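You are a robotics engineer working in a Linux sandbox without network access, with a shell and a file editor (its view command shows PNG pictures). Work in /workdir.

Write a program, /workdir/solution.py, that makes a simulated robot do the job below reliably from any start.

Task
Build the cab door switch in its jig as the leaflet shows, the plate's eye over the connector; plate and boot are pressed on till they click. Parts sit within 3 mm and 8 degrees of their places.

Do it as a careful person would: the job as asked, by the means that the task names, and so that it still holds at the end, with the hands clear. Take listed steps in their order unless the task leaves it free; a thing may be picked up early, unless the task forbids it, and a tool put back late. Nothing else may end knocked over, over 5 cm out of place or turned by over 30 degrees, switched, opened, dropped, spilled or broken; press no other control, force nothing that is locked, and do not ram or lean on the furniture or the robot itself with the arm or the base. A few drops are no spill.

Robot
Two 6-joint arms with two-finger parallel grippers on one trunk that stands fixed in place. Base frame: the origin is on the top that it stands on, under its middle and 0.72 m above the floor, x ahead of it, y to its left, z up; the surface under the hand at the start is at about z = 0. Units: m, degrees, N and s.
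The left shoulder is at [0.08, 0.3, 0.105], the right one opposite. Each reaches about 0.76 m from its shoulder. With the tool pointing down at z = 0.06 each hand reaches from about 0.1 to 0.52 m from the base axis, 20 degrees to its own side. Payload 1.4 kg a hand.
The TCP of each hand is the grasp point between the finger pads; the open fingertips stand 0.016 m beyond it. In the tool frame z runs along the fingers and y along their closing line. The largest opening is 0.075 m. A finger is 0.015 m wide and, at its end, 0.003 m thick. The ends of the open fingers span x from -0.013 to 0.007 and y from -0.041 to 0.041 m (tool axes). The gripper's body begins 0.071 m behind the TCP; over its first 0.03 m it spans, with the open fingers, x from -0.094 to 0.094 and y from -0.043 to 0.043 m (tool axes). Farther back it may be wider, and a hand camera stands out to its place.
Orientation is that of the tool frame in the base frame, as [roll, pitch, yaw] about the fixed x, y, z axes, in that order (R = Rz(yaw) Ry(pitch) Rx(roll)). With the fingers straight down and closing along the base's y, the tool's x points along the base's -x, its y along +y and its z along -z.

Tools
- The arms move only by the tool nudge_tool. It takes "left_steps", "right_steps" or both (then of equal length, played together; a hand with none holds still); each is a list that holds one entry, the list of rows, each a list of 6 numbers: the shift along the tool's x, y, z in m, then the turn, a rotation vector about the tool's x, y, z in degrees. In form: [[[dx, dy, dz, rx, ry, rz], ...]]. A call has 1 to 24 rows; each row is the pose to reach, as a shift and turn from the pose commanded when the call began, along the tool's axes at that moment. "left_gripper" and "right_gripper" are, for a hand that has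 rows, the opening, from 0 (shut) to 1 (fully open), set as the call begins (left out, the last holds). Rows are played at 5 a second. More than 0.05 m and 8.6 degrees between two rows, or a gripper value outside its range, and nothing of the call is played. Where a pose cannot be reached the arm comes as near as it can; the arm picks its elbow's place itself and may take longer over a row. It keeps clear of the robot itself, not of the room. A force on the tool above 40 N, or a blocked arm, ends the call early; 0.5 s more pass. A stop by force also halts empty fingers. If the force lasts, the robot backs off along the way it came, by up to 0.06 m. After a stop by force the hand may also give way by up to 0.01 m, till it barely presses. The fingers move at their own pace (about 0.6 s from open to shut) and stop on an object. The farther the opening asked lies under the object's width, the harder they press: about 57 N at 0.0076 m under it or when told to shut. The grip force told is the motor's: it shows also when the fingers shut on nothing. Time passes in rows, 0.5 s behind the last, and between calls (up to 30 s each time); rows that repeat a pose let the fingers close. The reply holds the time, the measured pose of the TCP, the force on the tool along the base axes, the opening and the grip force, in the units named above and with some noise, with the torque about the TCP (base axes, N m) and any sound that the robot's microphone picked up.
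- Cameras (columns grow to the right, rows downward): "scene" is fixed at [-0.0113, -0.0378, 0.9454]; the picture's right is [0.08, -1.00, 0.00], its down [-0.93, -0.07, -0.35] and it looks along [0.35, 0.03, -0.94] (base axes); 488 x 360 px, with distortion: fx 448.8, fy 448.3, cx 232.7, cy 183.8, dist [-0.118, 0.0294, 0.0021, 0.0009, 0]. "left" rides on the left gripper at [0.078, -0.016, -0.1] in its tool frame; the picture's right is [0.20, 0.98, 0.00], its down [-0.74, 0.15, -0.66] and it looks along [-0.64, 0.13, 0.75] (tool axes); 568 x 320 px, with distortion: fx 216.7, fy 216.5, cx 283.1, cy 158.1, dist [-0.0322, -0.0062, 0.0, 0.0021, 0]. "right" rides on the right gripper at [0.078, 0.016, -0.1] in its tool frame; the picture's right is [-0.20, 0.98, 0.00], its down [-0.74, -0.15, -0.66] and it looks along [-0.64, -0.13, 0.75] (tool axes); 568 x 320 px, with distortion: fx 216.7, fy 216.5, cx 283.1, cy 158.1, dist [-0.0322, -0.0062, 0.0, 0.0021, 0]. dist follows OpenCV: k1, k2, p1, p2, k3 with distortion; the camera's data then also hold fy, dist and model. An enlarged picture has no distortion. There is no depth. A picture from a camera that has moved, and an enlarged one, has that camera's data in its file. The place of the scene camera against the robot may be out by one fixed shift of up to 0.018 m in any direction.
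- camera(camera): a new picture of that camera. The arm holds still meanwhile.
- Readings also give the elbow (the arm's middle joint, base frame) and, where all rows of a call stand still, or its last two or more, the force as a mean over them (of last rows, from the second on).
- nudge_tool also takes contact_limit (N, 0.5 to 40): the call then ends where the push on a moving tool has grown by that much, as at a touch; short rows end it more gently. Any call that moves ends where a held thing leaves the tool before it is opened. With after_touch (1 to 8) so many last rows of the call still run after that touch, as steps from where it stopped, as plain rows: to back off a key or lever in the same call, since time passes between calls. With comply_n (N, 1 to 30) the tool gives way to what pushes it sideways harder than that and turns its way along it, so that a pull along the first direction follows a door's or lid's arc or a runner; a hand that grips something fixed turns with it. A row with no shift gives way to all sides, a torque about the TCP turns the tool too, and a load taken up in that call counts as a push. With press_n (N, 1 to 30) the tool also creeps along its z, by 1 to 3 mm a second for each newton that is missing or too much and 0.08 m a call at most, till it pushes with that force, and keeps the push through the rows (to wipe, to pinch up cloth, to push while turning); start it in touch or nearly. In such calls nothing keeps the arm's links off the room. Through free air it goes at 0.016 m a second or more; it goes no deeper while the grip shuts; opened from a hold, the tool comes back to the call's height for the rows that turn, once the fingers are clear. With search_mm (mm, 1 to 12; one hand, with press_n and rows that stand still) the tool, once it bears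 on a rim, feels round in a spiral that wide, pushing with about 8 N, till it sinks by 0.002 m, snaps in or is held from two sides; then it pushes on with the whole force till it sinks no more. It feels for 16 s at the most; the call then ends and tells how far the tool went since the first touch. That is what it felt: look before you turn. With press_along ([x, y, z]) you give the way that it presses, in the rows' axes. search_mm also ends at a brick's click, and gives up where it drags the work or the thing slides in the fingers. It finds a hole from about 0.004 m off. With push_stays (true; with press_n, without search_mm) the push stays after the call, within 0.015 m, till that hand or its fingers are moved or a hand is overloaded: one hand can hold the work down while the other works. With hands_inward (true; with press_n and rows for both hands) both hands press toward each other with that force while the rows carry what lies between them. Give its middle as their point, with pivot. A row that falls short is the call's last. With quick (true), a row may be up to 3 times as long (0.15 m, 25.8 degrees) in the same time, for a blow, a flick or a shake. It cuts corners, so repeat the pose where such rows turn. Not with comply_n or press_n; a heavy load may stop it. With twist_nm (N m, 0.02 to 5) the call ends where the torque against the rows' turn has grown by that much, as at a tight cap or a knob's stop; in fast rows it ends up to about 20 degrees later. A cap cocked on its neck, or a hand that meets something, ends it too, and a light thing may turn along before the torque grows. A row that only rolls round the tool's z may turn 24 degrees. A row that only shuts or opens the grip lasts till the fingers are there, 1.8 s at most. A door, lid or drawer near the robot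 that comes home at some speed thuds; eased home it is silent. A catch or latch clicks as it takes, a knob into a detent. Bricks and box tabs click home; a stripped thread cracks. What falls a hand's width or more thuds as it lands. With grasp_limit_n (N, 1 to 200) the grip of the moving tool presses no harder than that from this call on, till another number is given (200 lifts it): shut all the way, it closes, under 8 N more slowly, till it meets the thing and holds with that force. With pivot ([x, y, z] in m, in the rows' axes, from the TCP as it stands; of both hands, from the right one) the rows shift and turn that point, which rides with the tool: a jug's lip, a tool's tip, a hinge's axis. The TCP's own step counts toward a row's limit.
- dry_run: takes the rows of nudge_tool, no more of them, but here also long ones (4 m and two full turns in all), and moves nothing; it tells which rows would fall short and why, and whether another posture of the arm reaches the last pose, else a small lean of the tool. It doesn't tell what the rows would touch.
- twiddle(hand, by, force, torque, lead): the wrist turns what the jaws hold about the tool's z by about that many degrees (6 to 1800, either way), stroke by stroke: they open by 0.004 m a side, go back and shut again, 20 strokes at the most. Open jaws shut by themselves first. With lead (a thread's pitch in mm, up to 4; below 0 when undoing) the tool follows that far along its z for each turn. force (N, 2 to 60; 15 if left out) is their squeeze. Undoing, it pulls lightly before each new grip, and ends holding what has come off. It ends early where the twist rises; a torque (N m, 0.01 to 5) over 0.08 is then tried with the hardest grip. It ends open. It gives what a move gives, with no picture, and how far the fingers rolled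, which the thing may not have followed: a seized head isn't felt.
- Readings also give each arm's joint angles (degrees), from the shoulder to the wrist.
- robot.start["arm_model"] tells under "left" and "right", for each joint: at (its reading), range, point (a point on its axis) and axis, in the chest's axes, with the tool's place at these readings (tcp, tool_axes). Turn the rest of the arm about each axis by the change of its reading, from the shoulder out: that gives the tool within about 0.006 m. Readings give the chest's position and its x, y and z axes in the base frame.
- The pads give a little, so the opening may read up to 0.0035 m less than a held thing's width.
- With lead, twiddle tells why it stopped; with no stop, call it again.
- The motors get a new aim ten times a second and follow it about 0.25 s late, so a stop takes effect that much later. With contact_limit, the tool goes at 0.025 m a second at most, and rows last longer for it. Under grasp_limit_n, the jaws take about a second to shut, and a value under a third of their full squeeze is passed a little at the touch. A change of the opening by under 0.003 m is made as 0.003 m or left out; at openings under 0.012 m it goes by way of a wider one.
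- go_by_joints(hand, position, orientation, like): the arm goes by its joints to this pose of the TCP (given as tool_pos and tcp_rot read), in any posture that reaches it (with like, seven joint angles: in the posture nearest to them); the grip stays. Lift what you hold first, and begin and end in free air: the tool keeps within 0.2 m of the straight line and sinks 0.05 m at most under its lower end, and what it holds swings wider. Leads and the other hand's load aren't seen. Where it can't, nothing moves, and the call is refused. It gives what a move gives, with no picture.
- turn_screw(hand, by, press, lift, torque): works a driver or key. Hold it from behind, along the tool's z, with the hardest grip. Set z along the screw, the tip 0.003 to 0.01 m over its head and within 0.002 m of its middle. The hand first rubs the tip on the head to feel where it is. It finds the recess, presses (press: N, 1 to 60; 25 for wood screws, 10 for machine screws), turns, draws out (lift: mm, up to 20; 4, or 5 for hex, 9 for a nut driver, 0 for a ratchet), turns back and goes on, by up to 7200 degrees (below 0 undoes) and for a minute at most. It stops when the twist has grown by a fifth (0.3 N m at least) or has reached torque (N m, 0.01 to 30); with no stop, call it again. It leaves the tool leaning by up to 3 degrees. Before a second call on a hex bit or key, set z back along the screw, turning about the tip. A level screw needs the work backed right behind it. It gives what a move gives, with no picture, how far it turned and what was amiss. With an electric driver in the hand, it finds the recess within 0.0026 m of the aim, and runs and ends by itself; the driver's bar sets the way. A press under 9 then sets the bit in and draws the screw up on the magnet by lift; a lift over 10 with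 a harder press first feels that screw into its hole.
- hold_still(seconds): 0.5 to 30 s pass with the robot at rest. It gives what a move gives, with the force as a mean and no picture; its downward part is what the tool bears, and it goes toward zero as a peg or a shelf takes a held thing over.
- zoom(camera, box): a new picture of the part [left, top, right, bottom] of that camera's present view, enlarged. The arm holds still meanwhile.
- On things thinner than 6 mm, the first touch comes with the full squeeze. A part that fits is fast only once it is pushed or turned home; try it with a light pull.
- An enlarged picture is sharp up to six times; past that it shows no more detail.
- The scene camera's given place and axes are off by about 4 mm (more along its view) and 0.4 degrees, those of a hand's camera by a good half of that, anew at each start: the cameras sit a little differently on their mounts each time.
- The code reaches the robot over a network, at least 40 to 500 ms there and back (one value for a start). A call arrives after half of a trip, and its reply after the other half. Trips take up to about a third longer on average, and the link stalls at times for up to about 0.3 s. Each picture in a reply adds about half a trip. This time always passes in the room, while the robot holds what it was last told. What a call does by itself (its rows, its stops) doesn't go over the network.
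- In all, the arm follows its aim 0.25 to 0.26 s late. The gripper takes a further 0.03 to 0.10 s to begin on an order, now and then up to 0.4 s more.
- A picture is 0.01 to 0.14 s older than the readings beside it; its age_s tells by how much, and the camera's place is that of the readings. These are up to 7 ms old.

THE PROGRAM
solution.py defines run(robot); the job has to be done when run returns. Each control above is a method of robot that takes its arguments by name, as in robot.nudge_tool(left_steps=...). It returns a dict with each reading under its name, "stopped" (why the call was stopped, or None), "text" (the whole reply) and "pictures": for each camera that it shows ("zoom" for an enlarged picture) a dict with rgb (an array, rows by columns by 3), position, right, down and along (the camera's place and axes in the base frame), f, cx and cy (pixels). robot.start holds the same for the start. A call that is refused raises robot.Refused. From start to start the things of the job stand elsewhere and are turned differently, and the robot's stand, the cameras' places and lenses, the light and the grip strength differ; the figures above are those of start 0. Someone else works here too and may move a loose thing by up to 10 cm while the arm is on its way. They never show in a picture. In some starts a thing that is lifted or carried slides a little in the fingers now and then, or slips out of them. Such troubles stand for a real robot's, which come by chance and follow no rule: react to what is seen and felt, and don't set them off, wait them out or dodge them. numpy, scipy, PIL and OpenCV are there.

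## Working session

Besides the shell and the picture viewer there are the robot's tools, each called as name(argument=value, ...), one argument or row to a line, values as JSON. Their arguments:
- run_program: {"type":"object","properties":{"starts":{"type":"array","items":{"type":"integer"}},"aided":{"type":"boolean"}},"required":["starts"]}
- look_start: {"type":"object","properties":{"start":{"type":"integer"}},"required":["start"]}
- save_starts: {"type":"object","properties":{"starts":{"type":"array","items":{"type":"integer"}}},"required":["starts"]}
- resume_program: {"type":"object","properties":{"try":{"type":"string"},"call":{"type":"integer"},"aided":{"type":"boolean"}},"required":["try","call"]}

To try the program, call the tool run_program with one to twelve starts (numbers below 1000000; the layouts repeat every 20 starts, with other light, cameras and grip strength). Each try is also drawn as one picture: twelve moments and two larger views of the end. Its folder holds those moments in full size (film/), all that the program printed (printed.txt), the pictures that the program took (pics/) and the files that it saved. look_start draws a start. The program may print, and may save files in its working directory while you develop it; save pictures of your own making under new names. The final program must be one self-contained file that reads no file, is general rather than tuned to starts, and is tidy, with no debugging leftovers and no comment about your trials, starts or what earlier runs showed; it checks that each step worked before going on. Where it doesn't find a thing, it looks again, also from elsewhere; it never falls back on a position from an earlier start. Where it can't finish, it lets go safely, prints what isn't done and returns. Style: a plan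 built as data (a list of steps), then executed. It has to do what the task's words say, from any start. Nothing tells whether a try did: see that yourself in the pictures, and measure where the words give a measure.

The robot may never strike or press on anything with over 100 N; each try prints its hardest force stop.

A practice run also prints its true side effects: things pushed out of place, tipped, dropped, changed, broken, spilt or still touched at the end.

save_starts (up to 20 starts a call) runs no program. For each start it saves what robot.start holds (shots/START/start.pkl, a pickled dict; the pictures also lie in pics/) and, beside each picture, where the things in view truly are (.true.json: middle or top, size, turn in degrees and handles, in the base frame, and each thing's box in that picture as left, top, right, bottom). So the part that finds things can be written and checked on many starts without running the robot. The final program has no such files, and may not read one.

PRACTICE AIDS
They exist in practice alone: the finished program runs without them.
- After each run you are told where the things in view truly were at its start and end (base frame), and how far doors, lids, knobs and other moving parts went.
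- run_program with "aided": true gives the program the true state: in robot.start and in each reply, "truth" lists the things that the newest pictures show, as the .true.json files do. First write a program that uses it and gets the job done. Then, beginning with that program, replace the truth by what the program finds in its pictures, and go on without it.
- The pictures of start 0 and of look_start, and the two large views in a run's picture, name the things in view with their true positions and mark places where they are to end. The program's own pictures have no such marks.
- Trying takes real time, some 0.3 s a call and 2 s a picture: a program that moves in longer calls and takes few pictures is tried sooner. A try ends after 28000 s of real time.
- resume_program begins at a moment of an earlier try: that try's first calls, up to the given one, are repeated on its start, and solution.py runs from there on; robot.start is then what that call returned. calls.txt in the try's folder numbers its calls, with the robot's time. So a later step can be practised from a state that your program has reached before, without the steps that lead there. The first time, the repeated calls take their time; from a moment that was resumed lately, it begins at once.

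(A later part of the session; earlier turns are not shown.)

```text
truly, at the end (base frame, m): brown switch housing middle [0.318, -0.088, 0.03], turned -89.0 degrees; steel switch plate middle [0.318, -0.098, 0.047], turned -89.0 degrees; black rubber boot middle [0.318, -0.08, 0.061], turned -23.0 degrees; grey switch cover middle [0.282, 0.223, 0.008], turned -10.0 degrees; boot tip middle [0.378, 0.23, 0.018], slid to 0.0 (shut 0.0, open 0.004); red thumb screw middle [0.418, 0.34, 0.024], turned -90.0 degrees; red thumb screw middle [0.418, 0.38, 0.024], turned -90.0 degrees; red thumb screw middle [0.418, 0.42, 0.024], turned -90.0 degrees; grey switch cover middle [0.392, 0.231, 0.008], turned 6.0 degrees; screw holder middle [0.418, 0.4, 0.008], turned -90.0 degrees; blue door switch middle [0.277, 0.591, 0.018], turned -90.0 degrees; boot tip middle [0.388, 0.16, 0.018], slid to 0.0 (shut 0.0, open 0.004); switch plunger middle [0.321, 0.605, 0.038], slid to 0.0 (shut 0.0, open 0.008); blue door switch middle [0.321, 0.591, 0.018], turned -90.0 degrees; grey switch cover middle [0.401, 0.156, 0.008], turned -16.0 degrees; switch carrier middle [0.343, 0.6, 0.008], turned -90.0 degrees
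truly, parts that move: boot tip slides from 0 (shut) to 4 (open) mm: 0 at the start, 0 to 0 on the way, 0 at the end; switch plunger slides from 0 (shut) to 8 (open) mm: 0 at the start, 0 to 0 on the way, 0 at the end
4.0], 106, -103)]
    track 0.87 [-0.7  0.  -0.5  1.7  1.1  0.2]
    track 0.88 [ 0.6  0.   0.6 -1.  -0.7 -0. ]
grasp boot right 0.09 [238. -12.  21.] tilt 0 head 60
    track 0.93 [-0.  -0.2  0.2  0.5 -0.7  2.9]
  at grasp [ -0.6   0.8 -31.   -0.1  -0.1  -0.1] [-0.5  0.2 -0.1]
    track 0.9 [ 0.6 -0.5  0.3  0.3 -0.3  1.1]
  at grasp [  0.5  -0.3 -22.7   0.2   0.2   0.3] [ 0.4 -0.3  0.2]
    track 0.91 [-0.7  0.4 -0.   0.3 -0.3  0.7]
  at grasp [ -1.1   0.2 -14.3   0.2  -0.1  -0. ] [-1.  -0.7 -0.5]
    track 0.92 [ 0.8 -0.4  0.2  0.2 -0.2  0.8]
  at grasp [ 0.8  1.   0.2 -0.3 -0.3  0.2] [-0.3  0.1  0.8]
  opening 21.6 3.7
  watch 0.74 [270. 123. 175.] 1.09
    jig right 0.7 339 [0.2 0.3 0.5 0.3 0.1 0. ]
    jig left 0.75 342 [-3.5  0.8 -5.3  1.2 -0.1  0.7]
  fit boot 0.57 144 [0.57, 0.21] [-1.2  0.9  1.3  1.4 -0.   0. ]
  miss [ 2.3  0.7 -0.   0.8 -1.9  0. ] gap 17.7 True
  miss [ 0.3  0.4 -0.  -0.   0.1 -0. ] gap 7.9 False
    jig right 0.71 340 [-0.5  0.4 -0.1  0.1  0.   0.1]
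    jig left 0.72 360 [0.1 0.1 0.2 0.2 0.  0.1]
  fit boot 0.67 141 [0.67, 0.24] [-0.  -0.4 -0.2 -0.8  2.   0. ]
  miss [-0.   1.2 -0.   0.8 -1.8  0. ] gap 7.8 True
  miss [ 0.  -0.7 -0.  -0.2 -0.1  0. ] gap 9.2 False
    jig right 0.71 333 [ 0.  -0.1 -0.2 -0.   0.1 -0. ]
    jig left 0.73 361 [ 0.1  0.2  0.4 -0.  -0.  -0. ]
  fit boot 0.76 165 [0.76, 0.28] [ 0.8 -0.4 -0.  -0.1 -1.3 -0. ]
  miss [-0.7 -0.4 -0.  -0.1  1.2 -0. ] gap 9.4 True
  dipped [ 0.2 -0.7 -3.7 -0.5 -0.7 -0. ] [ 0.2 -0.2 -0.2]
  lowered [-0.1 -0.4  0.8 -0.3  0.   0.1] [ 0.7 -0.4  0.8]
    jig right 0.71 368 [-0.5 -1.2 -0.   0.1  0.1  0. ]
    jig left 0.73 356 [ 0.5 -0.2  0.4 -0.1 -0.1  0.1]
  fit boot 0.64 308 [0.53, 0.52] [-0.8  0.6  1.8 -0.8  0.2 -0. ]
sits boot [-0.8  0.6  1.8 -0.8  0.2 -0. ] False
press the boot till it clicks 718.0 704.6
    jig right 0.75 345 [-0.1  0.2  0.   0.2  0.3  0.1]
    jig right 0.77 342 [-0.5 -0.2  0.2 -0.   0.1 -0. ]
  touch [-0.5  0.4  3.5  0.3 -0.  -0.1] [1.3 0.7 2.6]
    press 4.0 [1.6 1.3 7.9] [ 0.7 -0.6 -0.6] False
    press 8.0 [ 1.9  0.5 11.2] [ 0.7 -0.5 -1. ] False
    press 12.0 [ 1.   1.3 14.2] [ 0.6 -0.5 -1.5] False
    press 16.0 [ 0.7  0.6 16.4] [ 1.  -0.6 -2.7] True
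    jig right 0.76 348 [ 0.5 -1.1 -0.5  0.1  0.2 -0.1]
    jig left 0.73 358 [ 0.8 -0.5  0.8 -0.2 -0.1 -0. ]
  fit boot 0.7 250 [0.56, 0.51] [-0.3  0.3  0.6  0.2 -1.3  0. ]
sits boot [-0.3  0.3  0.6  0.2 -1.3  0. ] True
take the hands away 735.0 704.6
The switch is built.
calls 391 pics 153 cpu 99 True

start 124: the program ran to its end; ended at 480 s after 236 calls; force stops 0; side effects: none; picture: runs/017_start124/film.png
truly, at the start (base frame, m): brown switch housing middle [0.113, -0.131, 0.018], turned 14.0 degrees; coil spring middle [0.304, -0.171, 0.013], turned 99.0 degrees; white plunger middle [0.366, -0.25, 0.015], turned 76.0 degrees; steel switch plate middle [0.191, -0.08, 0.006], turned 119.0 degrees; black rubber boot middle [0.265, -0.116, 0.011], turned -80.0 degrees; boot tip middle [0.378, 0.28, 0.018], slid to 0.0 (shut 0.0, open 0.004); grey switch cover middle [0.392, 0.281, 0.008], turned 6.0 degrees; red thumb screw middle [0.418, 0.39, 0.024], turned -90.0 degrees; boot tip middle [0.388, 0.21, 0.018], slid to 0.0 (shut 0.0, open 0.004); grey switch cover middle [0.401, 0.206, 0.008], turned -16.0 degrees; red thumb screw middle [0.418, 0.43, 0.024], turned -90.0 degrees; grey switch cover middle [0.282, 0.273, 0.008], turned -10.0 degrees; boot tip middle [0.268, 0.275, 0.018], slid to 0.0 (shut 0.0, open 0.004); grey switch cover middle [0.291, 0.208, 0.008], turned 11.0 degrees; screw holder middle [0.418, 0.45, 0.008], turned -90.0 degrees; red thumb screw middle [0.418, 0.47, 0.024], turned -90.0 degrees
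truly, at the end (base frame, m): brown switch housing middle [0.318, -0.038, 0.03], turned -90.0 degrees; steel switch plate middle [0.318, -0.048, 0.047], turned -90.0 degrees; black rubber boot middle [0.318, -0.03, 0.061], turned 49.0 degrees; grey switch cover middle [0.282, 0.273, 0.008], turned -10.0 degrees; boot tip middle [0.378, 0.28, 0.018], slid to 0.0 (shut 0.0, open 0.004); grey switch cover middle [0.392, 0.281, 0.008], turned 6.0 degrees; red thumb screw middle [0.418, 0.39, 0.024], turned -90.0 degrees; boot tip middle [0.388, 0.21, 0.018], slid to 0.0 (shut 0.0, open 0.004); red thumb screw middle [0.418, 0.43, 0.024], turned -90.0 degrees; grey switch cover middle [0.401, 0.206, 0.008], turned -16.0 degrees; red thumb screw middle [0.418, 0.47, 0.024], turned -90.0 degrees; screw holder middle [0.418, 0.45, 0.008], turned -90.0 degrees; small kit board middle [0.338, 0.095, 0.011], turned -90.0 degrees; blue door switch middle [0.321, 0.641, 0.018], turned -90.0 degrees; switch carrier middle [0.343, 0.65, 0.008], turned -90.0 degrees; switch plunger middle [0.365, 0.655, 0.038], slid to 0.0 (shut 0.0, open 0.008)
truly, parts that move: boot tip slides from 0 (shut) to 4 (open) mm: 0 at the start, 0 to 0 on the way, 0 at the end; switch plunger slides from 0 (shut) to 8 (open) mm: 0 at the start, 0 to 0 on the way, 0 at the end
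 -0.8 -24.   -0.   -0.   -0.1] [-0.5 -0.6 -1.2]
    track 0.89 [-0.   0.1 -0.2  0.  -0.   0. ]
  at grasp [  1.4   0.8 -15.7  -0.2   0.   -0.1] [1.1 0.6 0.6]
    track 0.85 [-0.1  0.2 -0.3  0.  -0.  -0. ]
  at grasp [ 0.6 -1.2 -0.7 -0.1 -0.  -0.2] [0.5 0.3 0.3]
  opening 20.3 7.9
  watch 0.77 [257. 197. 175.] 1.08
    jig right 0.77 350 [-0.9 -0.2  0.3  0.3  0.1 -0.1]
    jig left 0.68 324 [-0.7  2.  -8.8  0.4  0.8  0.6]
  fit boot 0.4 150 [0.4, 0.15] [-0.4 -2.8  1.6  0.3  0.3 -0. ]
  miss [ 0.   3.3 -0.   2.1 -1.9  0. ] gap 17.3 True
  miss [-0.3  1.2 -0.   0.   0.  -0. ] gap 9.3 False
  miss [ 1.  -0.6 -0.  -0.1  0.1 -0. ] gap 8.6 False
  miss [-0.1 -0.8 -0.  -0.  -0.1 -0. ] gap 10.6 False
    jig right 0.75 316 [-0.1  0.9 -0.3 -0.   0.2  0.1]
    jig left 0.69 351 [ 0.5 -0.   0.2  0.1 -0.   0. ]
  fit boot 0.84 176 [0.84, 0.31] [-0.6  0.7 -0.2  2.2 -2.1  0. ]
  miss [ 0.5 -0.6 -0.  -2.2  2.2 -0. ] gap 10.7 True
  miss [-0.3 -0.1 -0.  -0.   0.1 -0. ] gap 10.0 False
    jig right 0.76 336 [-0.  -0.9  0.   0.4 -0.3  0.1]
    jig left 0.68 352 [ 0.1 -0.1  0.3 -0.  -0.  -0. ]
  fit boot 0.76 175 [0.76, 0.0] [ 0.   0.1  0.1  0.5 -0.5  0. ]
  miss [-0.7 -1.5 -0.  -0.   0.3 -0. ] gap 10.0 True
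  miss [ 0.4  0.1 -0.   0.2  0.   0. ] gap 8.8 False
    jig right 0.74 337 [-0.3 -0.4  0.2  0.2 -0.1  0.1]
    jig left 0.69 352 [ 0.1  0.1  0.2  0.  -0.   0. ]
  fit boot 0.73 174 [0.73, 0.0] [ 0.1  0.  -0.  -0.  -0.2 -0. ]
  miss [-0.2 -0.6 -0.   0.4  0.1  0. ] gap 8.6 True
  dipped [ 0.1 -0.2 -4.7 -0.7  0.4 -0. ] [ 0.  -0.8 -0.7]
  lowered [ 0.1  1.5  0.4 -0.1  0.1  0.1] [1.5 1.3 2.2]
    jig right 0.74 355 [ 0.3 -0.6  0.2 -0.2  0.6 -0.1]
    jig left 0.68 352 [ 0.5 -0.4  0.3 -0.  -0.2  0. ]
  fit boot 0.62 309 [0.57, 0.57] [-1.2  0.3  3.4 -0.7  0.8  0. ]
sits boot [-1.2  0.3  3.4 -0.7  0.8  0. ] False
press the boot till it clicks 452.4 428.5
    jig right 0.84 358 [-0.4  0.4 -0.1  0.5  0.3  0.2]
  touch [ 0.4  0.9  3.7  0.2 -0.2 -0.3] [1.1 1.2 1.9]
    press 4.0 [0.6 1.4 7.3] [-0.1  0.4 -0.6] False
    press 8.0 [0.5 1.2 9.8] [ 0.1  0.1 -1.1] False
    press 12.0 [-1.  -0.1 12.6] [ 0.1  0.2 -1.6] False
    press 16.0 [ 0.9  1.1 16.9] [ 0.2  0.3 -2.9] True
    jig right 0.83 358 [ 0.  -1.2 -0.3  0.2  0.3 -0.2]
    jig left 0.67 352 [ 0.5 -0.4  0.4 -0.  -0.1 -0. ]
  fit boot 0.65 312 [np.float64(0.48), 0.5] [-0.5  0.3  1.2 -0.4 -0.   0. ]
sits boot [-0.5  0.3  1.2 -0.4 -0.   0. ] True
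take the hands away 468.9 428.5
The switch is built.
calls 237 pics 100 cpu 60 True

start 125: the program ran to its end; ended at 431 s after 229 calls; force stops 0; side effects: none; picture: runs/017_start125/film.png
truly, at the start (base frame, m): brown switch housing middle [0.368, -0.103, 0.018], turned -93.0 degrees; coil spring middle [0.2, -0.153, 0.013], turned 41.0 degrees; white plunger middle [0.242, -0.219, 0.015], turned 52.0 degrees; steel switch plate middle [0.285, -0.03, 0.013], turned -1.0 degrees; black rubber boot middle [0.125, -0.127, 0.011], turned 109.0 degrees; red thumb screw middle [0.368, 0.34, 0.024], turned -90.0 degrees; red thumb screw middle [0.368, 0.38, 0.024], turned -90.0 degrees; boot tip middle [0.328, 0.23, 0.018], slid to 0.0 (shut 0.0, open 0.004); grey switch cover middle [0.342, 0.231, 0.008], turned 6.0 degrees; red thumb screw middle [0.368, 0.42, 0.024], turned -90.0 degrees; screw holder middle [0.368, 0.4, 0.008], turned -90.0 degrees; leaflet middle [0.537, 0.4, 0.133], turned -90.0 degrees; boot tip middle [0.338, 0.16, 0.018], slid to 0.0 (shut 0.0, open 0.004); grey switch cover middle [0.351, 0.156, 0.008], turned -16.0 degrees; grey switch cover middle [0.232, 0.223, 0.008], turned -10.0 degrees; grey switch cover middle [0.241, 0.158, 0.008], turned 11.0 degrees
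truly, at the end (base frame, m): brown switch housing middle [0.268, -0.088, 0.03], turned -90.0 degrees; steel switch plate middle [0.268, -0.098, 0.047], turned -90.0 degrees; black rubber boot middle [0.268, -0.08, 0.061], turned 105.0 degrees; red thumb screw middle [0.368, 0.34, 0.024], turned -90.0 degrees; boot tip middle [0.328, 0.23, 0.018], slid to 0.0 (shut 0.0, open 0.004); red thumb screw middle [0.368, 0.38, 0.024], turned -90.0 degrees; grey switch cover middle [0.342, 0.231, 0.008], turned 6.0 degrees; red thumb screw middle [0.368, 0.42, 0.024], turned -90.0 degrees; screw holder middle [0.368, 0.4, 0.008], turned -90.0 degrees; grey switch cover middle [0.241, 0.158, 0.008], turned 11.0 degrees; boot tip middle [0.338, 0.16, 0.018], slid to 0.0 (shut 0.0, open 0.004); grey switch cover middle [0.351, 0.156, 0.008], turned -16.0 degrees; blue door switch middle [0.271, 0.591, 0.018], turned -90.0 degrees; switch plunger middle [0.315, 0.605, 0.038], slid to 0.0 (shut 0.0, open 0.008); switch carrier middle [0.293, 0.6, 0.008], turned -90.0 degrees; blue door switch middle [0.315, 0.591, 0.018], turned -90.0 degrees
truly, parts that move: boot tip slides from 0 (shut) to 4 (open) mm: 0 at the start, 0 to 0 on the way, 0 at the end; switch plunger slides from 0 (shut) to 8 (open) mm: 0 at the start, 0 to 0 on the way, 0 at the end
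.5]
  at grasp [ 0.7 -0.2 -1.   0.  -0.2 -0.1] [-0.6  0.3  0.5]
  opening 20.6 6.8
  watch 0.74 [217. 150. 174.] 1.07
    jig right 0.76 346 [-0.5  0.2  0.3  0.3  0.2  0.1]
    jig left 0.68 354 [ 2.2 -0.4 -1.5 -0.   0.6  0.6]
  fit boot 0.39 142 [0.39, 0.15] [-0.4  0.9  2.6  0.9 -0.4  0. ]
  miss [ 0.8 -0.  -0.   1.8 -1.5 -0. ] gap 17.6 True
  miss [ 0.1  0.4 -0.   0.2  0.1 -0. ] gap 7.5 False
    jig right 0.75 338 [-0.4 -0.1 -0.2  0.   0.2  0.1]
    jig left 0.68 365 [ 0.2 -0.2 -0.  -0.  -0.   0. ]
  fit boot 0.77 165 [0.77, 0.32] [ 1.2 -0.3 -0.4  0.4 -0.7 -0. ]
  miss [-1.3  0.7 -0.  -0.3  1.  -0. ] gap 7.3 True
  miss [-0.5 -0.3 -0.  -0.1 -0.1 -0. ] gap 9.4 False
    jig right 0.73 318 [ 1.5 -0.8  0.3 -0.   0.  -0.2]
    jig left 0.7 365 [ 0.1  0.1  0.1 -0.  -0.   0. ]
  fit boot 0.78 165 [0.78, 0.33] [-0.  -0.1  0.1 -0.2 -0.2 -0. ]
  miss [ 1.1 -1.  -0.   0.   0.1 -0. ] gap 9.3 True
  miss [-1.3  0.5 -0.   0.1  0.4 -0. ] gap 8.9 False
  miss [-0.2  0.9 -0.   0.1  0.  -0. ] gap 8.4 False
    jig right 0.73 338 [-0.6  0.3 -0.  -0.1 -0.1  0.1]
    jig left 0.68 365 [0.1 0.1 0.1 0.  0.  0. ]
  fit boot 0.76 166 [0.76, 0.32] [ 0.1 -0.  -0.1 -0.4 -0.1 -0. ]
  miss [-1.   1.3 -0.   0.4 -0.   0. ] gap 8.3 True
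  miss [-0.5  0.4 -0.   0.2  0.  -0. ] gap 9.2 False
    jig right 0.74 340 [-0.4  0.6  0.1  0.   0.   0.1]
    jig left 0.7 363 [ 0.  -0.2 -0.1  0.   0.   0. ]
  fit boot 0.79 165 [0.79, 0.34] [-0. -0. -0. -0.  0. -0.]
  miss [-0.8  1.  -0.   0.2  0.1 -0. ] gap 9.2 True
  dipped [ 0.6 -1.4 -4.8 -0.9  0.5  0. ] [-1.9 -0.8  0. ]
  lowered [ 0.7  0.3  2.   0.2 -0.1  0. ] [ 1.   0.7 -0.4]
  lowered [ 0.2  0.6 -0.2  0.1 -0.2 -0. ] [0.6 0.7 2.4]
    jig right 0.7 376 [-0.5 -1.5 -0.1  0.2  0.2  0. ]
    jig left 0.7 365 [ 0.5 -0.2  0.  -0.1 -0.2  0. ]
  fit boot 0.65 311 [0.6, 0.56] [-0.5 -0.1  3.1 -0.5  1.   0. ]
sits boot [-0.5 -0.1  3.1 -0.5  1.   0. ] False
press the boot till it clicks 407.0 384.5
    jig right 0.84 345 [0.  0.4 0.1 0.4 0.3 0.2]
  touch [-0.1 -0.5  3.2 -0.3 -0.   0.1] [1.3 0.8 5.9]
    press 4.0 [0.9 0.3 8.3] [ 0.2  0.1 -0.2] False
    press 8.0 [ 0.9  0.9 13.6] [ 0.4 -0.  -0.5] False
    press 12.0 [-1.1 -0.9 14.1] [ 0.4  0.4 -1.6] True
    jig right 0.74 375 [-0.7 -1.7 -0.2  0.1  0.3 -0.1]
    jig left 0.72 364 [ 0.3 -0.1  0.1 -0.1 -0.1  0. ]
  fit boot 0.67 303 [0.55, 0.53] [-0.1  0.3  1.4 -0.8 -0.5 -0. ]
sits boot [-0.1  0.3  1.4 -0.8 -0.5 -0. ] True
take the hands away 420.3 384.5
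The switch is built.
calls 230 pics 96 cpu 69 True

start 126: the program ran to its end; ended at 937 s after 386 calls; force stops 0; side effects: none; picture: runs/017_start126/film.png
truly, at the start (base frame, m): brown switch housing middle [0.288, -0.07, 0.018], turned -89.0 degrees; coil spring middle [0.336, 0.148, 0.007], turned -177.0 degrees; white plunger middle [0.387, 0.003, 0.015], turned -106.0 degrees; steel switch plate middle [0.207, 0.006, 0.006], turned 92.0 degrees; black rubber boot middle [0.381, -0.101, 0.011], turned -21.0 degrees; boot tip middle [0.388, 0.31, 0.018], slid to 0.0 (shut 0.0, open 0.004); grey switch cover middle [0.401, 0.306, 0.008], turned -16.0 degrees; boot tip middle [0.378, 0.38, 0.018], slid to 0.0 (shut 0.0, open 0.004); grey switch cover middle [0.392, 0.381, 0.008], turned 6.0 degrees; grey switch cover middle [0.291, 0.308, 0.008], turned 11.0 degrees; small kit board middle [0.338, 0.195, 0.011], turned -90.0 degrees; grey switch cover middle [0.282, 0.373, 0.008], turned -10.0 degrees; red thumb screw middle [0.418, 0.49, 0.024], turned -90.0 degrees; red thumb screw middle [0.418, 0.53, 0.024], turned -90.0 degrees; screw holder middle [0.418, 0.55, 0.008], turned -90.0 degrees; red thumb screw middle [0.418, 0.57, 0.024], turned -90.0 degrees
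truly, at the end (base frame, m): brown switch housing middle [0.318, 0.062, 0.03], turned -90.0 degrees; coil spring middle [0.319, 0.07, 0.031], turned -55.0 degrees; white plunger middle [0.319, 0.069, 0.052], turned -89.0 degrees; steel switch plate middle [0.318, 0.052, 0.047], turned -90.0 degrees; black rubber boot middle [0.318, 0.07, 0.061], turned 9.0 degrees; grey switch cover middle [0.291, 0.308, 0.008], turned 11.0 degrees; grey switch cover middle [0.282, 0.373, 0.008], turned -10.0 degrees; boot tip middle [0.378, 0.38, 0.018], slid to 0.0 (shut 0.0, open 0.004); boot tip middle [0.388, 0.31, 0.018], slid to 0.0 (shut 0.0, open 0.004); grey switch cover middle [0.392, 0.381, 0.008], turned 6.0 degrees; grey switch cover middle [0.401, 0.306, 0.008], turned -16.0 degrees; small kit board middle [0.338, 0.195, 0.011], turned -90.0 degrees; red thumb screw middle [0.418, 0.49, 0.024], turned -90.0 degrees; red thumb screw middle [0.418, 0.53, 0.024], turned -90.0 degrees; screw holder middle [0.418, 0.55, 0.008], turned -90.0 degrees; red thumb screw middle [0.418, 0.57, 0.024], turned -90.0 degrees
truly, parts that move: boot tip slides from 0 (shut) to 4 (open) mm: 0 at the start, 0 to 0 on the way, 0 at the end
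.21] [ 0.2 -0.4  0.1 -0.5  0.4  0. ]
  miss [-0.9  1.3 -0.   0.5 -0.4 -0. ] gap 8.8 True
  miss [-0.6  0.7 -0.  -0.  -0.  -0. ] gap 8.5 False
    jig right 0.66 316 [-0.1 -0.  -0.1 -0.   0.  -0. ]
    jig left 0.69 351 [ 0.5 -0.3  0.1 -0.   0.1 -0.1]
  fit boot 0.46 139 [0.46, np.float64(0.18)] [ 0.1 -0.4  0.1 -1.1  0.2 -0. ]
  miss [-0.7  1.1 -0.   1.  -0.3 -0. ] gap 8.7 True
  miss [ 0.2 -1.3 -0.   0.   0.2  0. ] gap 8.0 False
  miss [ 1.2 -0.  -0.   0.2 -0.  -0. ] gap 8.9 False
  miss [ 0.8  0.3 -0.  -0.  -0.3  0. ] gap 9.6 False
    jig right 0.65 317 [-0.1  0.  -0.2 -0.   0.  -0. ]
    jig left 0.62 353 [-0.5  1.4  1.2 -0.6 -0.2  0.1]
  fit boot 0.75 151 [0.75, np.float64(0.2)] [-0.   2.   0.1  6.4 -5.2 -0. ]
  miss [ 0.8 -1.7 -0.  -6.4  4.9  0. ] gap 9.8 True
  miss [ 1.5  0.1 -0.   0.  -0.4 -0. ] gap 7.8 False
  miss [ 0.6  0.2 -0.   0.2 -0.1 -0. ] gap 9.5 False
    jig right 0.71 325 [ 0.5 -0.7 -0.3  0.3  0.1  0.3]
    jig left 0.63 357 [ 0.1  0.1  0.4 -0.  -0.1  0. ]
  fit boot 0.7 157 [0.7, 0.27] [-0.2 -0.5  0.  -1.7  0.6 -0. ]
  miss [ 1.4 -0.3 -0.   2.2 -0.7  0. ] gap 9.8 True
  miss [-0.7 -0.9 -0.  -0.2  0.3 -0. ] gap 9.7 False
    jig right 0.63 323 [-0.8  0.7  0.1  0.1  0.1  0.1]
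    jig left 0.62 356 [ 0.   0.2  0.2  0.  -0.   0. ]
  fit boot 0.75 157 [0.75, np.float64(0.27)] [-0.2 -0.2  0.2 -0.8  0.3 -0. ]
  miss [-1.2 -0.2 -0.   0.8  0.1  0. ] gap 9.8 True
  dipped [ 1.4 -1.5 -5.8 -1.6  0.6  0. ] [0.5 1.  1. ]
  lowered [-0.2  1.3  0.9 -0.1 -0.2  0.1] [ 1.5  1.4 -0.1]
    jig right 0.65 314 [ 2.  -1.1 -0.3 -0.2  0.1 -0.3]
    jig left 0.6 354 [-0.   0.3  0.4 -0.   0.   0.1]
  fit boot 0.73 301 [0.6, 0.6] [ 0.2  0.4  2.2 -0.1 -0.9  0. ]
sits boot [ 0.2  0.4  2.2 -0.1 -0.9  0. ] False
press the boot till it clicks 891.9 853.0
  watch 0.84 [207. 277. 174.] 1.03
    jig right 0.81 357 [-0.4  0.9  1.   0.3 -0.2  0.1]
    jig right 0.83 372 [-0.1 -0.1 -0.2  0.1  0.  -0.1]
  touch [ 0.   0.1  4.6  0.2 -0.3 -0.2] [0.3 1.9 2.4]
    press 4.0 [-0.4  0.4  4.4] [-0.1 -0.6 -1.4] False
    press 8.0 [0.9 1.4 9.5] [-0.6 -0.1 -2. ] False
    press 12.0 [-0.2  0.1 11.4] [-1.1 -0.3 -2.9] False
    press 16.0 [ 0.6  0.7 14.2] [-1.8 -0.1 -4.4] True
    jig right 0.81 372 [ 1.2 -0.2  0.2  0.  -0.3 -0.1]
    jig left 0.77 342 [ 0.8 -0.6 -3.6  0.6  0.9  0.1]
  fit boot 0.7 303 [0.63, np.float64(0.5)] [ 0.2  0.9  1.2  2.2  0.6 -0. ]
sits boot [ 0.2  0.9  1.2  2.2  0.6 -0. ] True
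take the hands away 919.9 898.0
The switch is built.
calls 387 pics 155 cpu 96 True

start 127: the program ran to its end; ended at 404 s after 215 calls; force stops 0; side effects: none; picture: runs/017_start127/film.png
truly, at the start (base frame, m): brown switch housing middle [0.351, -0.065, 0.018], turned 75.0 degrees; coil spring middle [0.295, 0.11, 0.013], turned -103.0 degrees; white plunger middle [0.17, -0.136, 0.015], turned 75.0 degrees; steel switch plate middle [0.122, 0.203, 0.015], turned -90.0 degrees; black rubber boot middle [0.084, -0.048, 0.011], turned -33.0 degrees; grey switch cover middle [0.301, 0.306, 0.008], turned -16.0 degrees; boot tip middle [0.288, 0.31, 0.018], slid to 0.0 (shut 0.0, open 0.004); boot tip middle [0.278, 0.38, 0.018], slid to 0.0 (shut 0.0, open 0.004); grey switch cover middle [0.292, 0.381, 0.008], turned 6.0 degrees; grey switch cover middle [0.191, 0.308, 0.008], turned 11.0 degrees; small kit board middle [0.168, 0.176, 0.011], turned -81.0 degrees; leaflet middle [0.5, -0.053, 0.133], turned -90.0 degrees; grey switch cover middle [0.182, 0.373, 0.008], turned -10.0 degrees; boot tip middle [0.168, 0.375, 0.018], slid to 0.0 (shut 0.0, open 0.004); red thumb screw middle [0.318, 0.49, 0.024], turned -90.0 degrees; red thumb screw middle [0.318, 0.53, 0.024], turned -90.0 degrees
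truly, at the end (base frame, m): brown switch housing middle [0.218, 0.062, 0.03], turned -90.0 degrees; white plunger middle [0.218, 0.071, 0.052], turned 61.0 degrees; steel switch plate middle [0.122, 0.203, 0.015], turned -90.0 degrees; black rubber boot middle [0.084, -0.048, 0.011], turned -33.0 degrees; boot tip middle [0.288, 0.31, 0.018], slid to 0.0 (shut 0.0, open 0.004); boot tip middle [0.278, 0.38, 0.018], slid to 0.0 (shut 0.0, open 0.004); grey switch cover middle [0.191, 0.308, 0.008], turned 11.0 degrees; grey switch cover middle [0.301, 0.306, 0.008], turned -16.0 degrees; boot tip middle [0.168, 0.375, 0.018], slid to 0.0 (shut 0.0, open 0.004); grey switch cover middle [0.292, 0.381, 0.008], turned 6.0 degrees; grey switch cover middle [0.182, 0.373, 0.008], turned -10.0 degrees; red thumb screw middle [0.318, 0.49, 0.024], turned -90.0 degrees; small kit board middle [0.168, 0.176, 0.011], turned -81.0 degrees; red thumb screw middle [0.318, 0.53, 0.024], turned -90.0 degrees; screw holder middle [0.318, 0.55, 0.008], turned -90.0 degrees; red thumb screw middle [0.318, 0.57, 0.024], turned -90.0 degrees
truly, parts that move: boot tip slides from 0 (shut) to 4 (open) mm: 0 at the start, 0 to 0 on the way, 0 at the end
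15 m and 0.0 degrees)
right joints allow a turn about the to
  the right hand was held up on its way
   !! right None row 1 (row 1: the arm would meet the other arm; short by 0.016 m and 0.0 degrees)
right joints allow a turn about the to
   !! right None row 1 (row 1: the arm would meet the other arm; short by 0.014 m and 0.0 degrees)
right joints allow a turn about the to
  the right hand was held up on its way
   !! right None row 1 (row 1: the arm would meet the other arm; short by 0.015 m and 0.0 degrees)
right joints allow a turn about the to
   !! right None row 1 (row 1: the arm would meet the other arm; short by 0.015 m and 0.0 degrees)
right joints allow a turn about the to
  the right hand was held up on its way
   !! right None row 1 (row 1: the arm would meet the other arm; short by 0.016 m and 0.0 degrees)
right joints allow a turn about the to
   !! right None row 1 (row 1: the arm would meet the other arm; short by 0.014 m and 0.0 degrees)
right joints allow a turn about the to
  the right hand was held up on its way
   !! right None row 1 (row 1: the arm would meet the other arm; short by 0.015 m and 0.0 degrees)
right joints allow a turn about the to
   !! right None row 1 (row 1: the arm would meet the other arm; short by 0.015 m and 0.0 degrees)
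right joints allow a turn about the to
  the right hand was held up on its way
   !! right None row 1 (row 1: the arm would meet the other arm; short by 0.016 m and 0.0 degrees)
right joints allow a turn about the to
   !! right None row 1 (row 1: the arm would meet the other arm; short by 0.015 m and 0.0 degrees)
right joints allow a turn about the to
  the right hand was held up on its way
   !! right None row 1 (row 1: the arm would meet the other arm; short by 0.014 m and 0.0 degrees)
right joints allow a turn about the to
   !! right None row 1 (row 1: the arm would meet the other arm; short by 0.015 m and 0.0 degrees)
right joints allow a turn about the to
  the right hand was held up on its way
   !! right None row 1 (row 1: the arm would meet the other arm; short by 0.015 m and 0.0 degrees)
right joints allow a turn about the to
   !! right None row 1 (row 1: the arm would meet the other arm; short by 0.014 m and 0.0 degrees)
right joints allow a turn about the to
  the right hand was held up on its way
Not done: put the plate on, its eye over the connector; press the plate till it clicks; put the boot on; press the boot till it clicks; take the hands away.
calls 216 pics 80 cpu 59 True

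start 131: the program ran to its end; ended at 505 s after 274 calls; force stops 0; side effects: none; picture: runs/017_start131/film.png
truly, at the start (base frame, m): brown switch housing middle [0.157, -0.163, 0.018], turned -129.0 degrees; coil spring middle [0.345, -0.048, 0.013], turned 171.0 degrees; steel switch plate middle [0.228, -0.019, 0.01], turned 111.0 degrees; black rubber boot middle [0.351, -0.12, 0.011], turned -136.0 degrees; boot tip middle [0.338, 0.26, 0.018], slid to 0.0 (shut 0.0, open 0.004); boot tip middle [0.328, 0.33, 0.018], slid to 0.0 (shut 0.0, open 0.004); grey switch cover middle [0.351, 0.256, 0.008], turned -16.0 degrees; grey switch cover middle [0.342, 0.331, 0.008], turned 6.0 degrees; red thumb screw middle [0.368, 0.44, 0.024], turned -90.0 degrees; grey switch cover middle [0.241, 0.258, 0.008], turned 11.0 degrees; grey switch cover middle [0.232, 0.323, 0.008], turned -10.0 degrees; red thumb screw middle [0.368, 0.48, 0.024], turned -90.0 degrees; small kit board middle [0.288, 0.145, 0.011], turned -90.0 degrees; screw holder middle [0.368, 0.5, 0.008], turned -90.0 degrees; red thumb screw middle [0.368, 0.52, 0.024], turned -90.0 degrees; leaflet middle [0.537, 0.5, 0.133], turned -90.0 degrees
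truly, at the end (base frame, m): brown switch housing middle [0.268, 0.012, 0.03], turned -90.0 degrees; steel switch plate middle [0.268, 0.002, 0.047], turned -91.0 degrees; black rubber boot middle [0.268, 0.02, 0.061], turned -126.0 degrees; grey switch cover middle [0.232, 0.323, 0.008], turned -10.0 degrees; grey switch cover middle [0.241, 0.258, 0.008], turned 11.0 degrees; boot tip middle [0.328, 0.33, 0.018], slid to 0.0 (shut 0.0, open 0.004); grey switch cover middle [0.342, 0.331, 0.008], turned 6.0 degrees; boot tip middle [0.338, 0.26, 0.018], slid to 0.0 (shut 0.0, open 0.004); grey switch cover middle [0.351, 0.256, 0.008], turned -16.0 degrees; red thumb screw middle [0.368, 0.44, 0.024], turned -90.0 degrees; red thumb screw middle [0.368, 0.48, 0.024], turned -90.0 degrees; small kit board middle [0.288, 0.145, 0.011], turned -90.0 degrees; screw holder middle [0.368, 0.5, 0.008], turned -90.0 degrees; red thumb screw middle [0.368, 0.52, 0.024], turned -90.0 degrees; leaflet middle [0.537, 0.5, 0.133], turned -90.0 degrees; switch carrier middle [0.293, 0.7, 0.008], turned -90.0 degrees
truly, parts that move: boot tip slides from 0 (shut) to 4 (open) mm: 0 at the start, 0 to 0 on the way, 0 at the end
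  0.1 -0.4  0.1]
sits plate [ 0.2 -0.2  0.7  0.1 -0.4  0.1] True
press the plate till it clicks 410.9 432.6
put the boot on 410.9 432.6
  examine boot [(0.72, [344.0, -124.0, -3.0], 2, 0), (0.4, [332.0, -128.0, 12.0], 105, -161)]
  examine boot [(0.77, [342.0, -123.0, -2.0], 2, 0), (0.42, [337.0, -131.0, 9.0], 105, -119)]
    track 0.83 [ 1.5 -0.3 -0.6  0.4 -0.4 -0. ]
    track 0.81 [-1.4  0.3  0.6 -0.2  0.3  0.2]
grasp boot right 0.46 [ 342. -123.   18.] tilt 0 head 45
    track 0.9 [ 0.3 -0.3  0.7  0.2 -0.5  2.1]
  at grasp [ -0.2   0.1 -30.4   0.1  -0.1   0.3] [ 0.1 -0.5  0.1]
    track 0.91 [-0.1 -0.1  0.2  0.1 -0.1  0.6]
  at grasp [ -0.4  -0.  -23.    0.   -0.2  -0. ] [-0.5 -0.7  1.1]
    track 0.87 [ 0.3 -0.6  0.2 -0.  -0.   0.1]
  at grasp [  1.1   0.2 -13.3   0.    0.3   0.2] [-0.7 -0.7 -0.8]
    track 0.86 [-0.5  0.6 -0.   0.   0.  -0.1]
  at grasp [-2.2 -0.4 -0.8 -0.  -0.1 -0.2] [ 0.7 -1.3 -0.4]
  opening 21.4 5.9
  watch 0.78 [158. 227. 174.] 1.1
    jig right 0.65 332 [ 0.1 -1.  -0.2  0.1 -0.4 -0.1]
    jig left 0.71 337 [-0.7  0.  -5.1  0.3  0.9  0.3]
  fit boot 0.51 168 [0.51, 0.18] [-1.1  1.1  1.9  2.6 -0.6 -0. ]
  miss [ 1.6  0.6 -0.  -0.2 -1.3  0. ] gap 15.7 True
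  miss [-0.5 -0.4 -0.  -0.1 -0.1  0. ] gap 9.3 False
    jig right 0.65 323 [-0.   0.6 -0.   0.2 -0.3  0.1]
    jig left 0.69 352 [ 0.2 -0.4 -0.2 -0.   0.  -0. ]
  fit boot 0.53 173 [0.53, 0.17] [-0.5 -0.2  0.3 -0.2  0.8  0. ]
  miss [-0.4  0.1 -0.   0.3 -1.2 -0. ] gap 9.6 True
  dipped [-0.5  0.1 -3.6 -0.9  1.6  0. ] [ 0.3 -0.2  0.7]
  lowered [ 0.6  1.3  1.3  0.2 -0.2 -0. ] [0.4 0.7 0.5]
    jig right 0.68 360 [-0.7 -0.7 -0.1 -0.2  0.5  0.1]
    jig left 0.56 353 [-0.   0.6  0.3  0.1  0.1  0. ]
  fit boot 0.64 308 [0.58, 0.54] [ 0.6 -0.3  2.5  0.   1.6  0. ]
sits boot [ 0.6 -0.3  2.5  0.   1.6  0. ] False
press the boot till it clicks 480.7 470.9
    jig right 0.67 345 [ 0.5 -0.6  0.  -0.1  0.1 -0.1]
  touch [ 0.2  1.8  3.7  0.6 -0.  -0.2] [-0.1  0.7  1.6]
    press 4.0 [-0.1  0.5  5.2] [-0.5 -0.2 -1.8] False
    press 8.0 [0.4 0.8 7.4] [-0.8  0.3 -2.5] False
    press 12.0 [ 0.4  0.8 13.2] [-1.3  0.3 -3.6] False
    press 16.0 [ 0.8 -0.2 17.2] [-0.8  0.4 -4.5] True
    jig right 0.69 359 [-0.5 -0.  -0.4  0.1 -0.2 -0.1]
    jig left 0.55 354 [ 0.1  0.5  0.6 -0.  -0.   0.1]
  fit boot 0.64 310 [0.56, np.float64(0.47)] [ 0.5 -0.4  1.2  0.3  1.7  0. ]
sits boot [ 0.5 -0.4  1.2  0.3  1.7  0. ] True
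take the hands away 494.4 470.9
The switch is built.
calls 275 pics 108 cpu 67 True

start 133: the program ran to its end; ended at 695 s after 333 calls; force stops 0; side effects: none; picture: runs/017_start133/film.png
truly, at the start (base frame, m): brown switch housing middle [0.187, -0.074, 0.018], turned 124.0 degrees; coil spring middle [0.278, -0.008, 0.013], turned 36.0 degrees; white plunger middle [0.228, -0.13, 0.015], turned 38.0 degrees; steel switch plate middle [0.273, 0.237, 0.006], turned 113.0 degrees; black rubber boot middle [0.289, 0.057, 0.011], turned -8.0 degrees; boot tip middle [0.256, 0.288, 0.018], slid to 0.0 (shut 0.0, open 0.004); grey switch cover middle [0.268, 0.283, 0.008], turned -22.0 degrees; boot tip middle [0.278, 0.38, 0.018], slid to 0.0 (shut 0.0, open 0.004); grey switch cover middle [0.292, 0.381, 0.008], turned 6.0 degrees; grey switch cover middle [0.191, 0.308, 0.008], turned 11.0 degrees; grey switch cover middle [0.182, 0.373, 0.008], turned -10.0 degrees; small kit board middle [0.195, 0.179, 0.011], turned -96.0 degrees; red thumb screw middle [0.318, 0.49, 0.024], turned -90.0 degrees; red thumb screw middle [0.318, 0.53, 0.024], turned -90.0 degrees; screw holder middle [0.318, 0.55, 0.008], turned -90.0 degrees; leaflet middle [0.445, -0.048, 0.133], turned -82.0 degrees
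truly, at the end (base frame, m): brown switch housing middle [0.218, 0.062, 0.03], turned -90.0 degrees; coil spring middle [0.218, 0.071, 0.031], turned 34.0 degrees; white plunger middle [0.273, -0.073, 0.015], turned -171.0 degrees; steel switch plate middle [0.273, 0.237, 0.006], turned 113.0 degrees; black rubber boot middle [0.289, 0.057, 0.011], turned -8.0 degrees; boot tip middle [0.256, 0.288, 0.018], slid to 0.0 (shut 0.0, open 0.004); grey switch cover middle [0.191, 0.308, 0.008], turned 11.0 degrees; boot tip middle [0.278, 0.38, 0.018], slid to 0.0 (shut 0.0, open 0.004); grey switch cover middle [0.182, 0.373, 0.008], turned -10.0 degrees; grey switch cover middle [0.268, 0.283, 0.008], turned -22.0 degrees; grey switch cover middle [0.292, 0.381, 0.008], turned 6.0 degrees; small kit board middle [0.195, 0.179, 0.011], turned -96.0 degrees; red thumb screw middle [0.318, 0.49, 0.024], turned -90.0 degrees; red thumb screw middle [0.318, 0.53, 0.024], turned -90.0 degrees; screw holder middle [0.318, 0.55, 0.008], turned -90.0 degrees; red thumb screw middle [0.318, 0.57, 0.024], turned -90.0 degrees
truly, parts that move: boot tip slides from 0 (shut) to 4 (open) mm: 0 at the start, 0 to 0 on the way, 0 at the end
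2.0], 1, 0), (0.24, [255.0, -82.0, 9.0], 98, -145)]
    track 0.8 [ 1.1 -0.4 -0.1  0.3  0.7  0. ]
    track 0.83 [-0.8  0.6 -0.8 -0.4 -0.2 -0.2]
grasp plunger right 0.07 [266. -74.  36.] tilt 0 head 45
    track 0.87 [-0.   0.2  0.2 -0.1 -0.2 -0. ]
  at grasp [ -0.7  -0.2 -24.4   0.   -0.2   0. ] [ 0.4 -0.7  0. ]
    track 0.86 [-0.4  0.6  0.1  0.  -0.2 -0.2]
  at grasp [  0.4  -0.1 -15.7  -0.1   0.2  -0. ] [ 0.2 -0.5  1.4]
    track 0.87 [ 0.1 -0.1  0.1  0.  -0.1 -0.1]
  at grasp [ -0.6  -0.9 -13.5   0.3  -0.1   0. ] [0.2 0.6 0.6]
    track 0.93 [ 0.2 -0.  -0.2  0.1 -0.2  0.1]
  at grasp [ 0.1  0.4  0.4 -0.2 -0.3  0. ] [1.1 0.5 0.1]
  opening 10.8 12.4
  watch 2.39 [ 71. 132. 140.] 0.86
   !! left None row 8 (row 8: the arm would meet the other arm; short by 0.013 m and 3.0 degrees)
right_tool_pos: [0.2112, 0.073, 0.0967
   !! left None row 2 (row 2: the arm would meet the other arm; short by 0.011 m and 2.0 degrees)
right_tool_pos: [0.2111, 0.073, 0.0967
  the left hand was held up on its way
set down plunger 3.07 [265. -75.   0.] 60 0 from 0 pitch 0
  examine plunger [(0.66, [264.0, -75.0, 2.0], 1, 0), (0.27, [258.0, -75.0, 5.0], 102, -179)]
  examine plunger [(0.74, [265.0, -74.0, 2.0], 1, 0), (0.21, [258.0, -75.0, 5.0], 102, -179)]
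    track 0.76 [-0.9 -0.7  0.6 -0.4 -0.4 -0. ]
    track 0.83 [ 0.6  0.5 -0.1  0.2  0.3 -0.1]
grasp plunger right 0.07 [265. -74.  37.] tilt 0 head 45
    track 0.85 [ 0.   0.2 -0.1 -0.  -0.4  0. ]
  at grasp [  0.9  -0.9 -22.6  -0.    0.   -0. ] [-0.3 -0.4 -0.1]
    track 0.87 [-0.   0.4 -0.2  0.  -0.2 -0.3]
  at grasp [ -0.    1.1 -18.3  -0.   -0.1  -0.1] [ 0.5 -1.3 -0.5]
    track 0.87 [ 0.8 -0.7  0.   0.  -0.1 -0.1]
  at grasp [ -0.1   0.7 -12.   -0.   -0.    0.1] [-0.1  0.   0.3]
    track 0.87 [ 0.1 -0.  -0.4  0.1 -0.2 -0.1]
  at grasp [ 0.7  0.9 -1.  -0.   0.   0.1] [-0.2  0.9  0.6]
  opening 10.8 14.6
  watch 2.28 [ 71. 132. 140.] 0.86
   !! left None row 7 (row 7: the arm would meet the other arm; short by 0.003 m and 1.0 degrees)
right_tool_pos: [0.2122, 0.0735, 0.096
   !! left None row 2 (row 2: the arm would meet the other arm; short by 0.012 m and 2.0 degrees)
right_tool_pos: [0.2122, 0.0735, 0.096
  the left hand was held up on its way
set down plunger 3.07 [265. -75.   0.] 60 0 from 0 pitch 1
Not done: put the plunger on the spring; put the plate on, its eye over the connector; press the plate till it clicks; put the boot on; press the boot till it clicks; take the hands away.
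calls 334 pics 107 cpu 69 True

start 134: the program ran to its end; ended at 380 s after 174 calls; force stops 0; side effects: none; picture: runs/017_start134/film.png
truly, at the start (base frame, m): brown switch housing middle [0.159, -0.106, 0.018], turned 60.0 degrees; coil spring middle [0.252, 0.0, 0.023], turned -90.0 degrees; white plunger middle [0.1, 0.099, 0.015], turned 118.0 degrees; steel switch plate middle [0.106, 0.011, 0.006], turned -147.0 degrees; black rubber boot middle [0.233, -0.105, 0.011], turned -44.0 degrees; boot tip middle [0.288, 0.26, 0.018], slid to 0.0 (shut 0.0, open 0.004); grey switch cover middle [0.301, 0.256, 0.008], turned -16.0 degrees; boot tip middle [0.278, 0.33, 0.018], slid to 0.0 (shut 0.0, open 0.004); grey switch cover middle [0.292, 0.331, 0.008], turned 6.0 degrees; small kit board middle [0.238, 0.145, 0.011], turned -90.0 degrees; leaflet middle [0.406, -0.102, 0.133], turned -90.0 degrees; red thumb screw middle [0.318, 0.44, 0.024], turned -90.0 degrees; grey switch cover middle [0.182, 0.323, 0.008], turned -10.0 degrees; red thumb screw middle [0.318, 0.48, 0.024], turned -90.0 degrees; leaflet middle [0.487, 0.5, 0.133], turned -90.0 degrees; screw holder middle [0.318, 0.5, 0.008], turned -90.0 degrees
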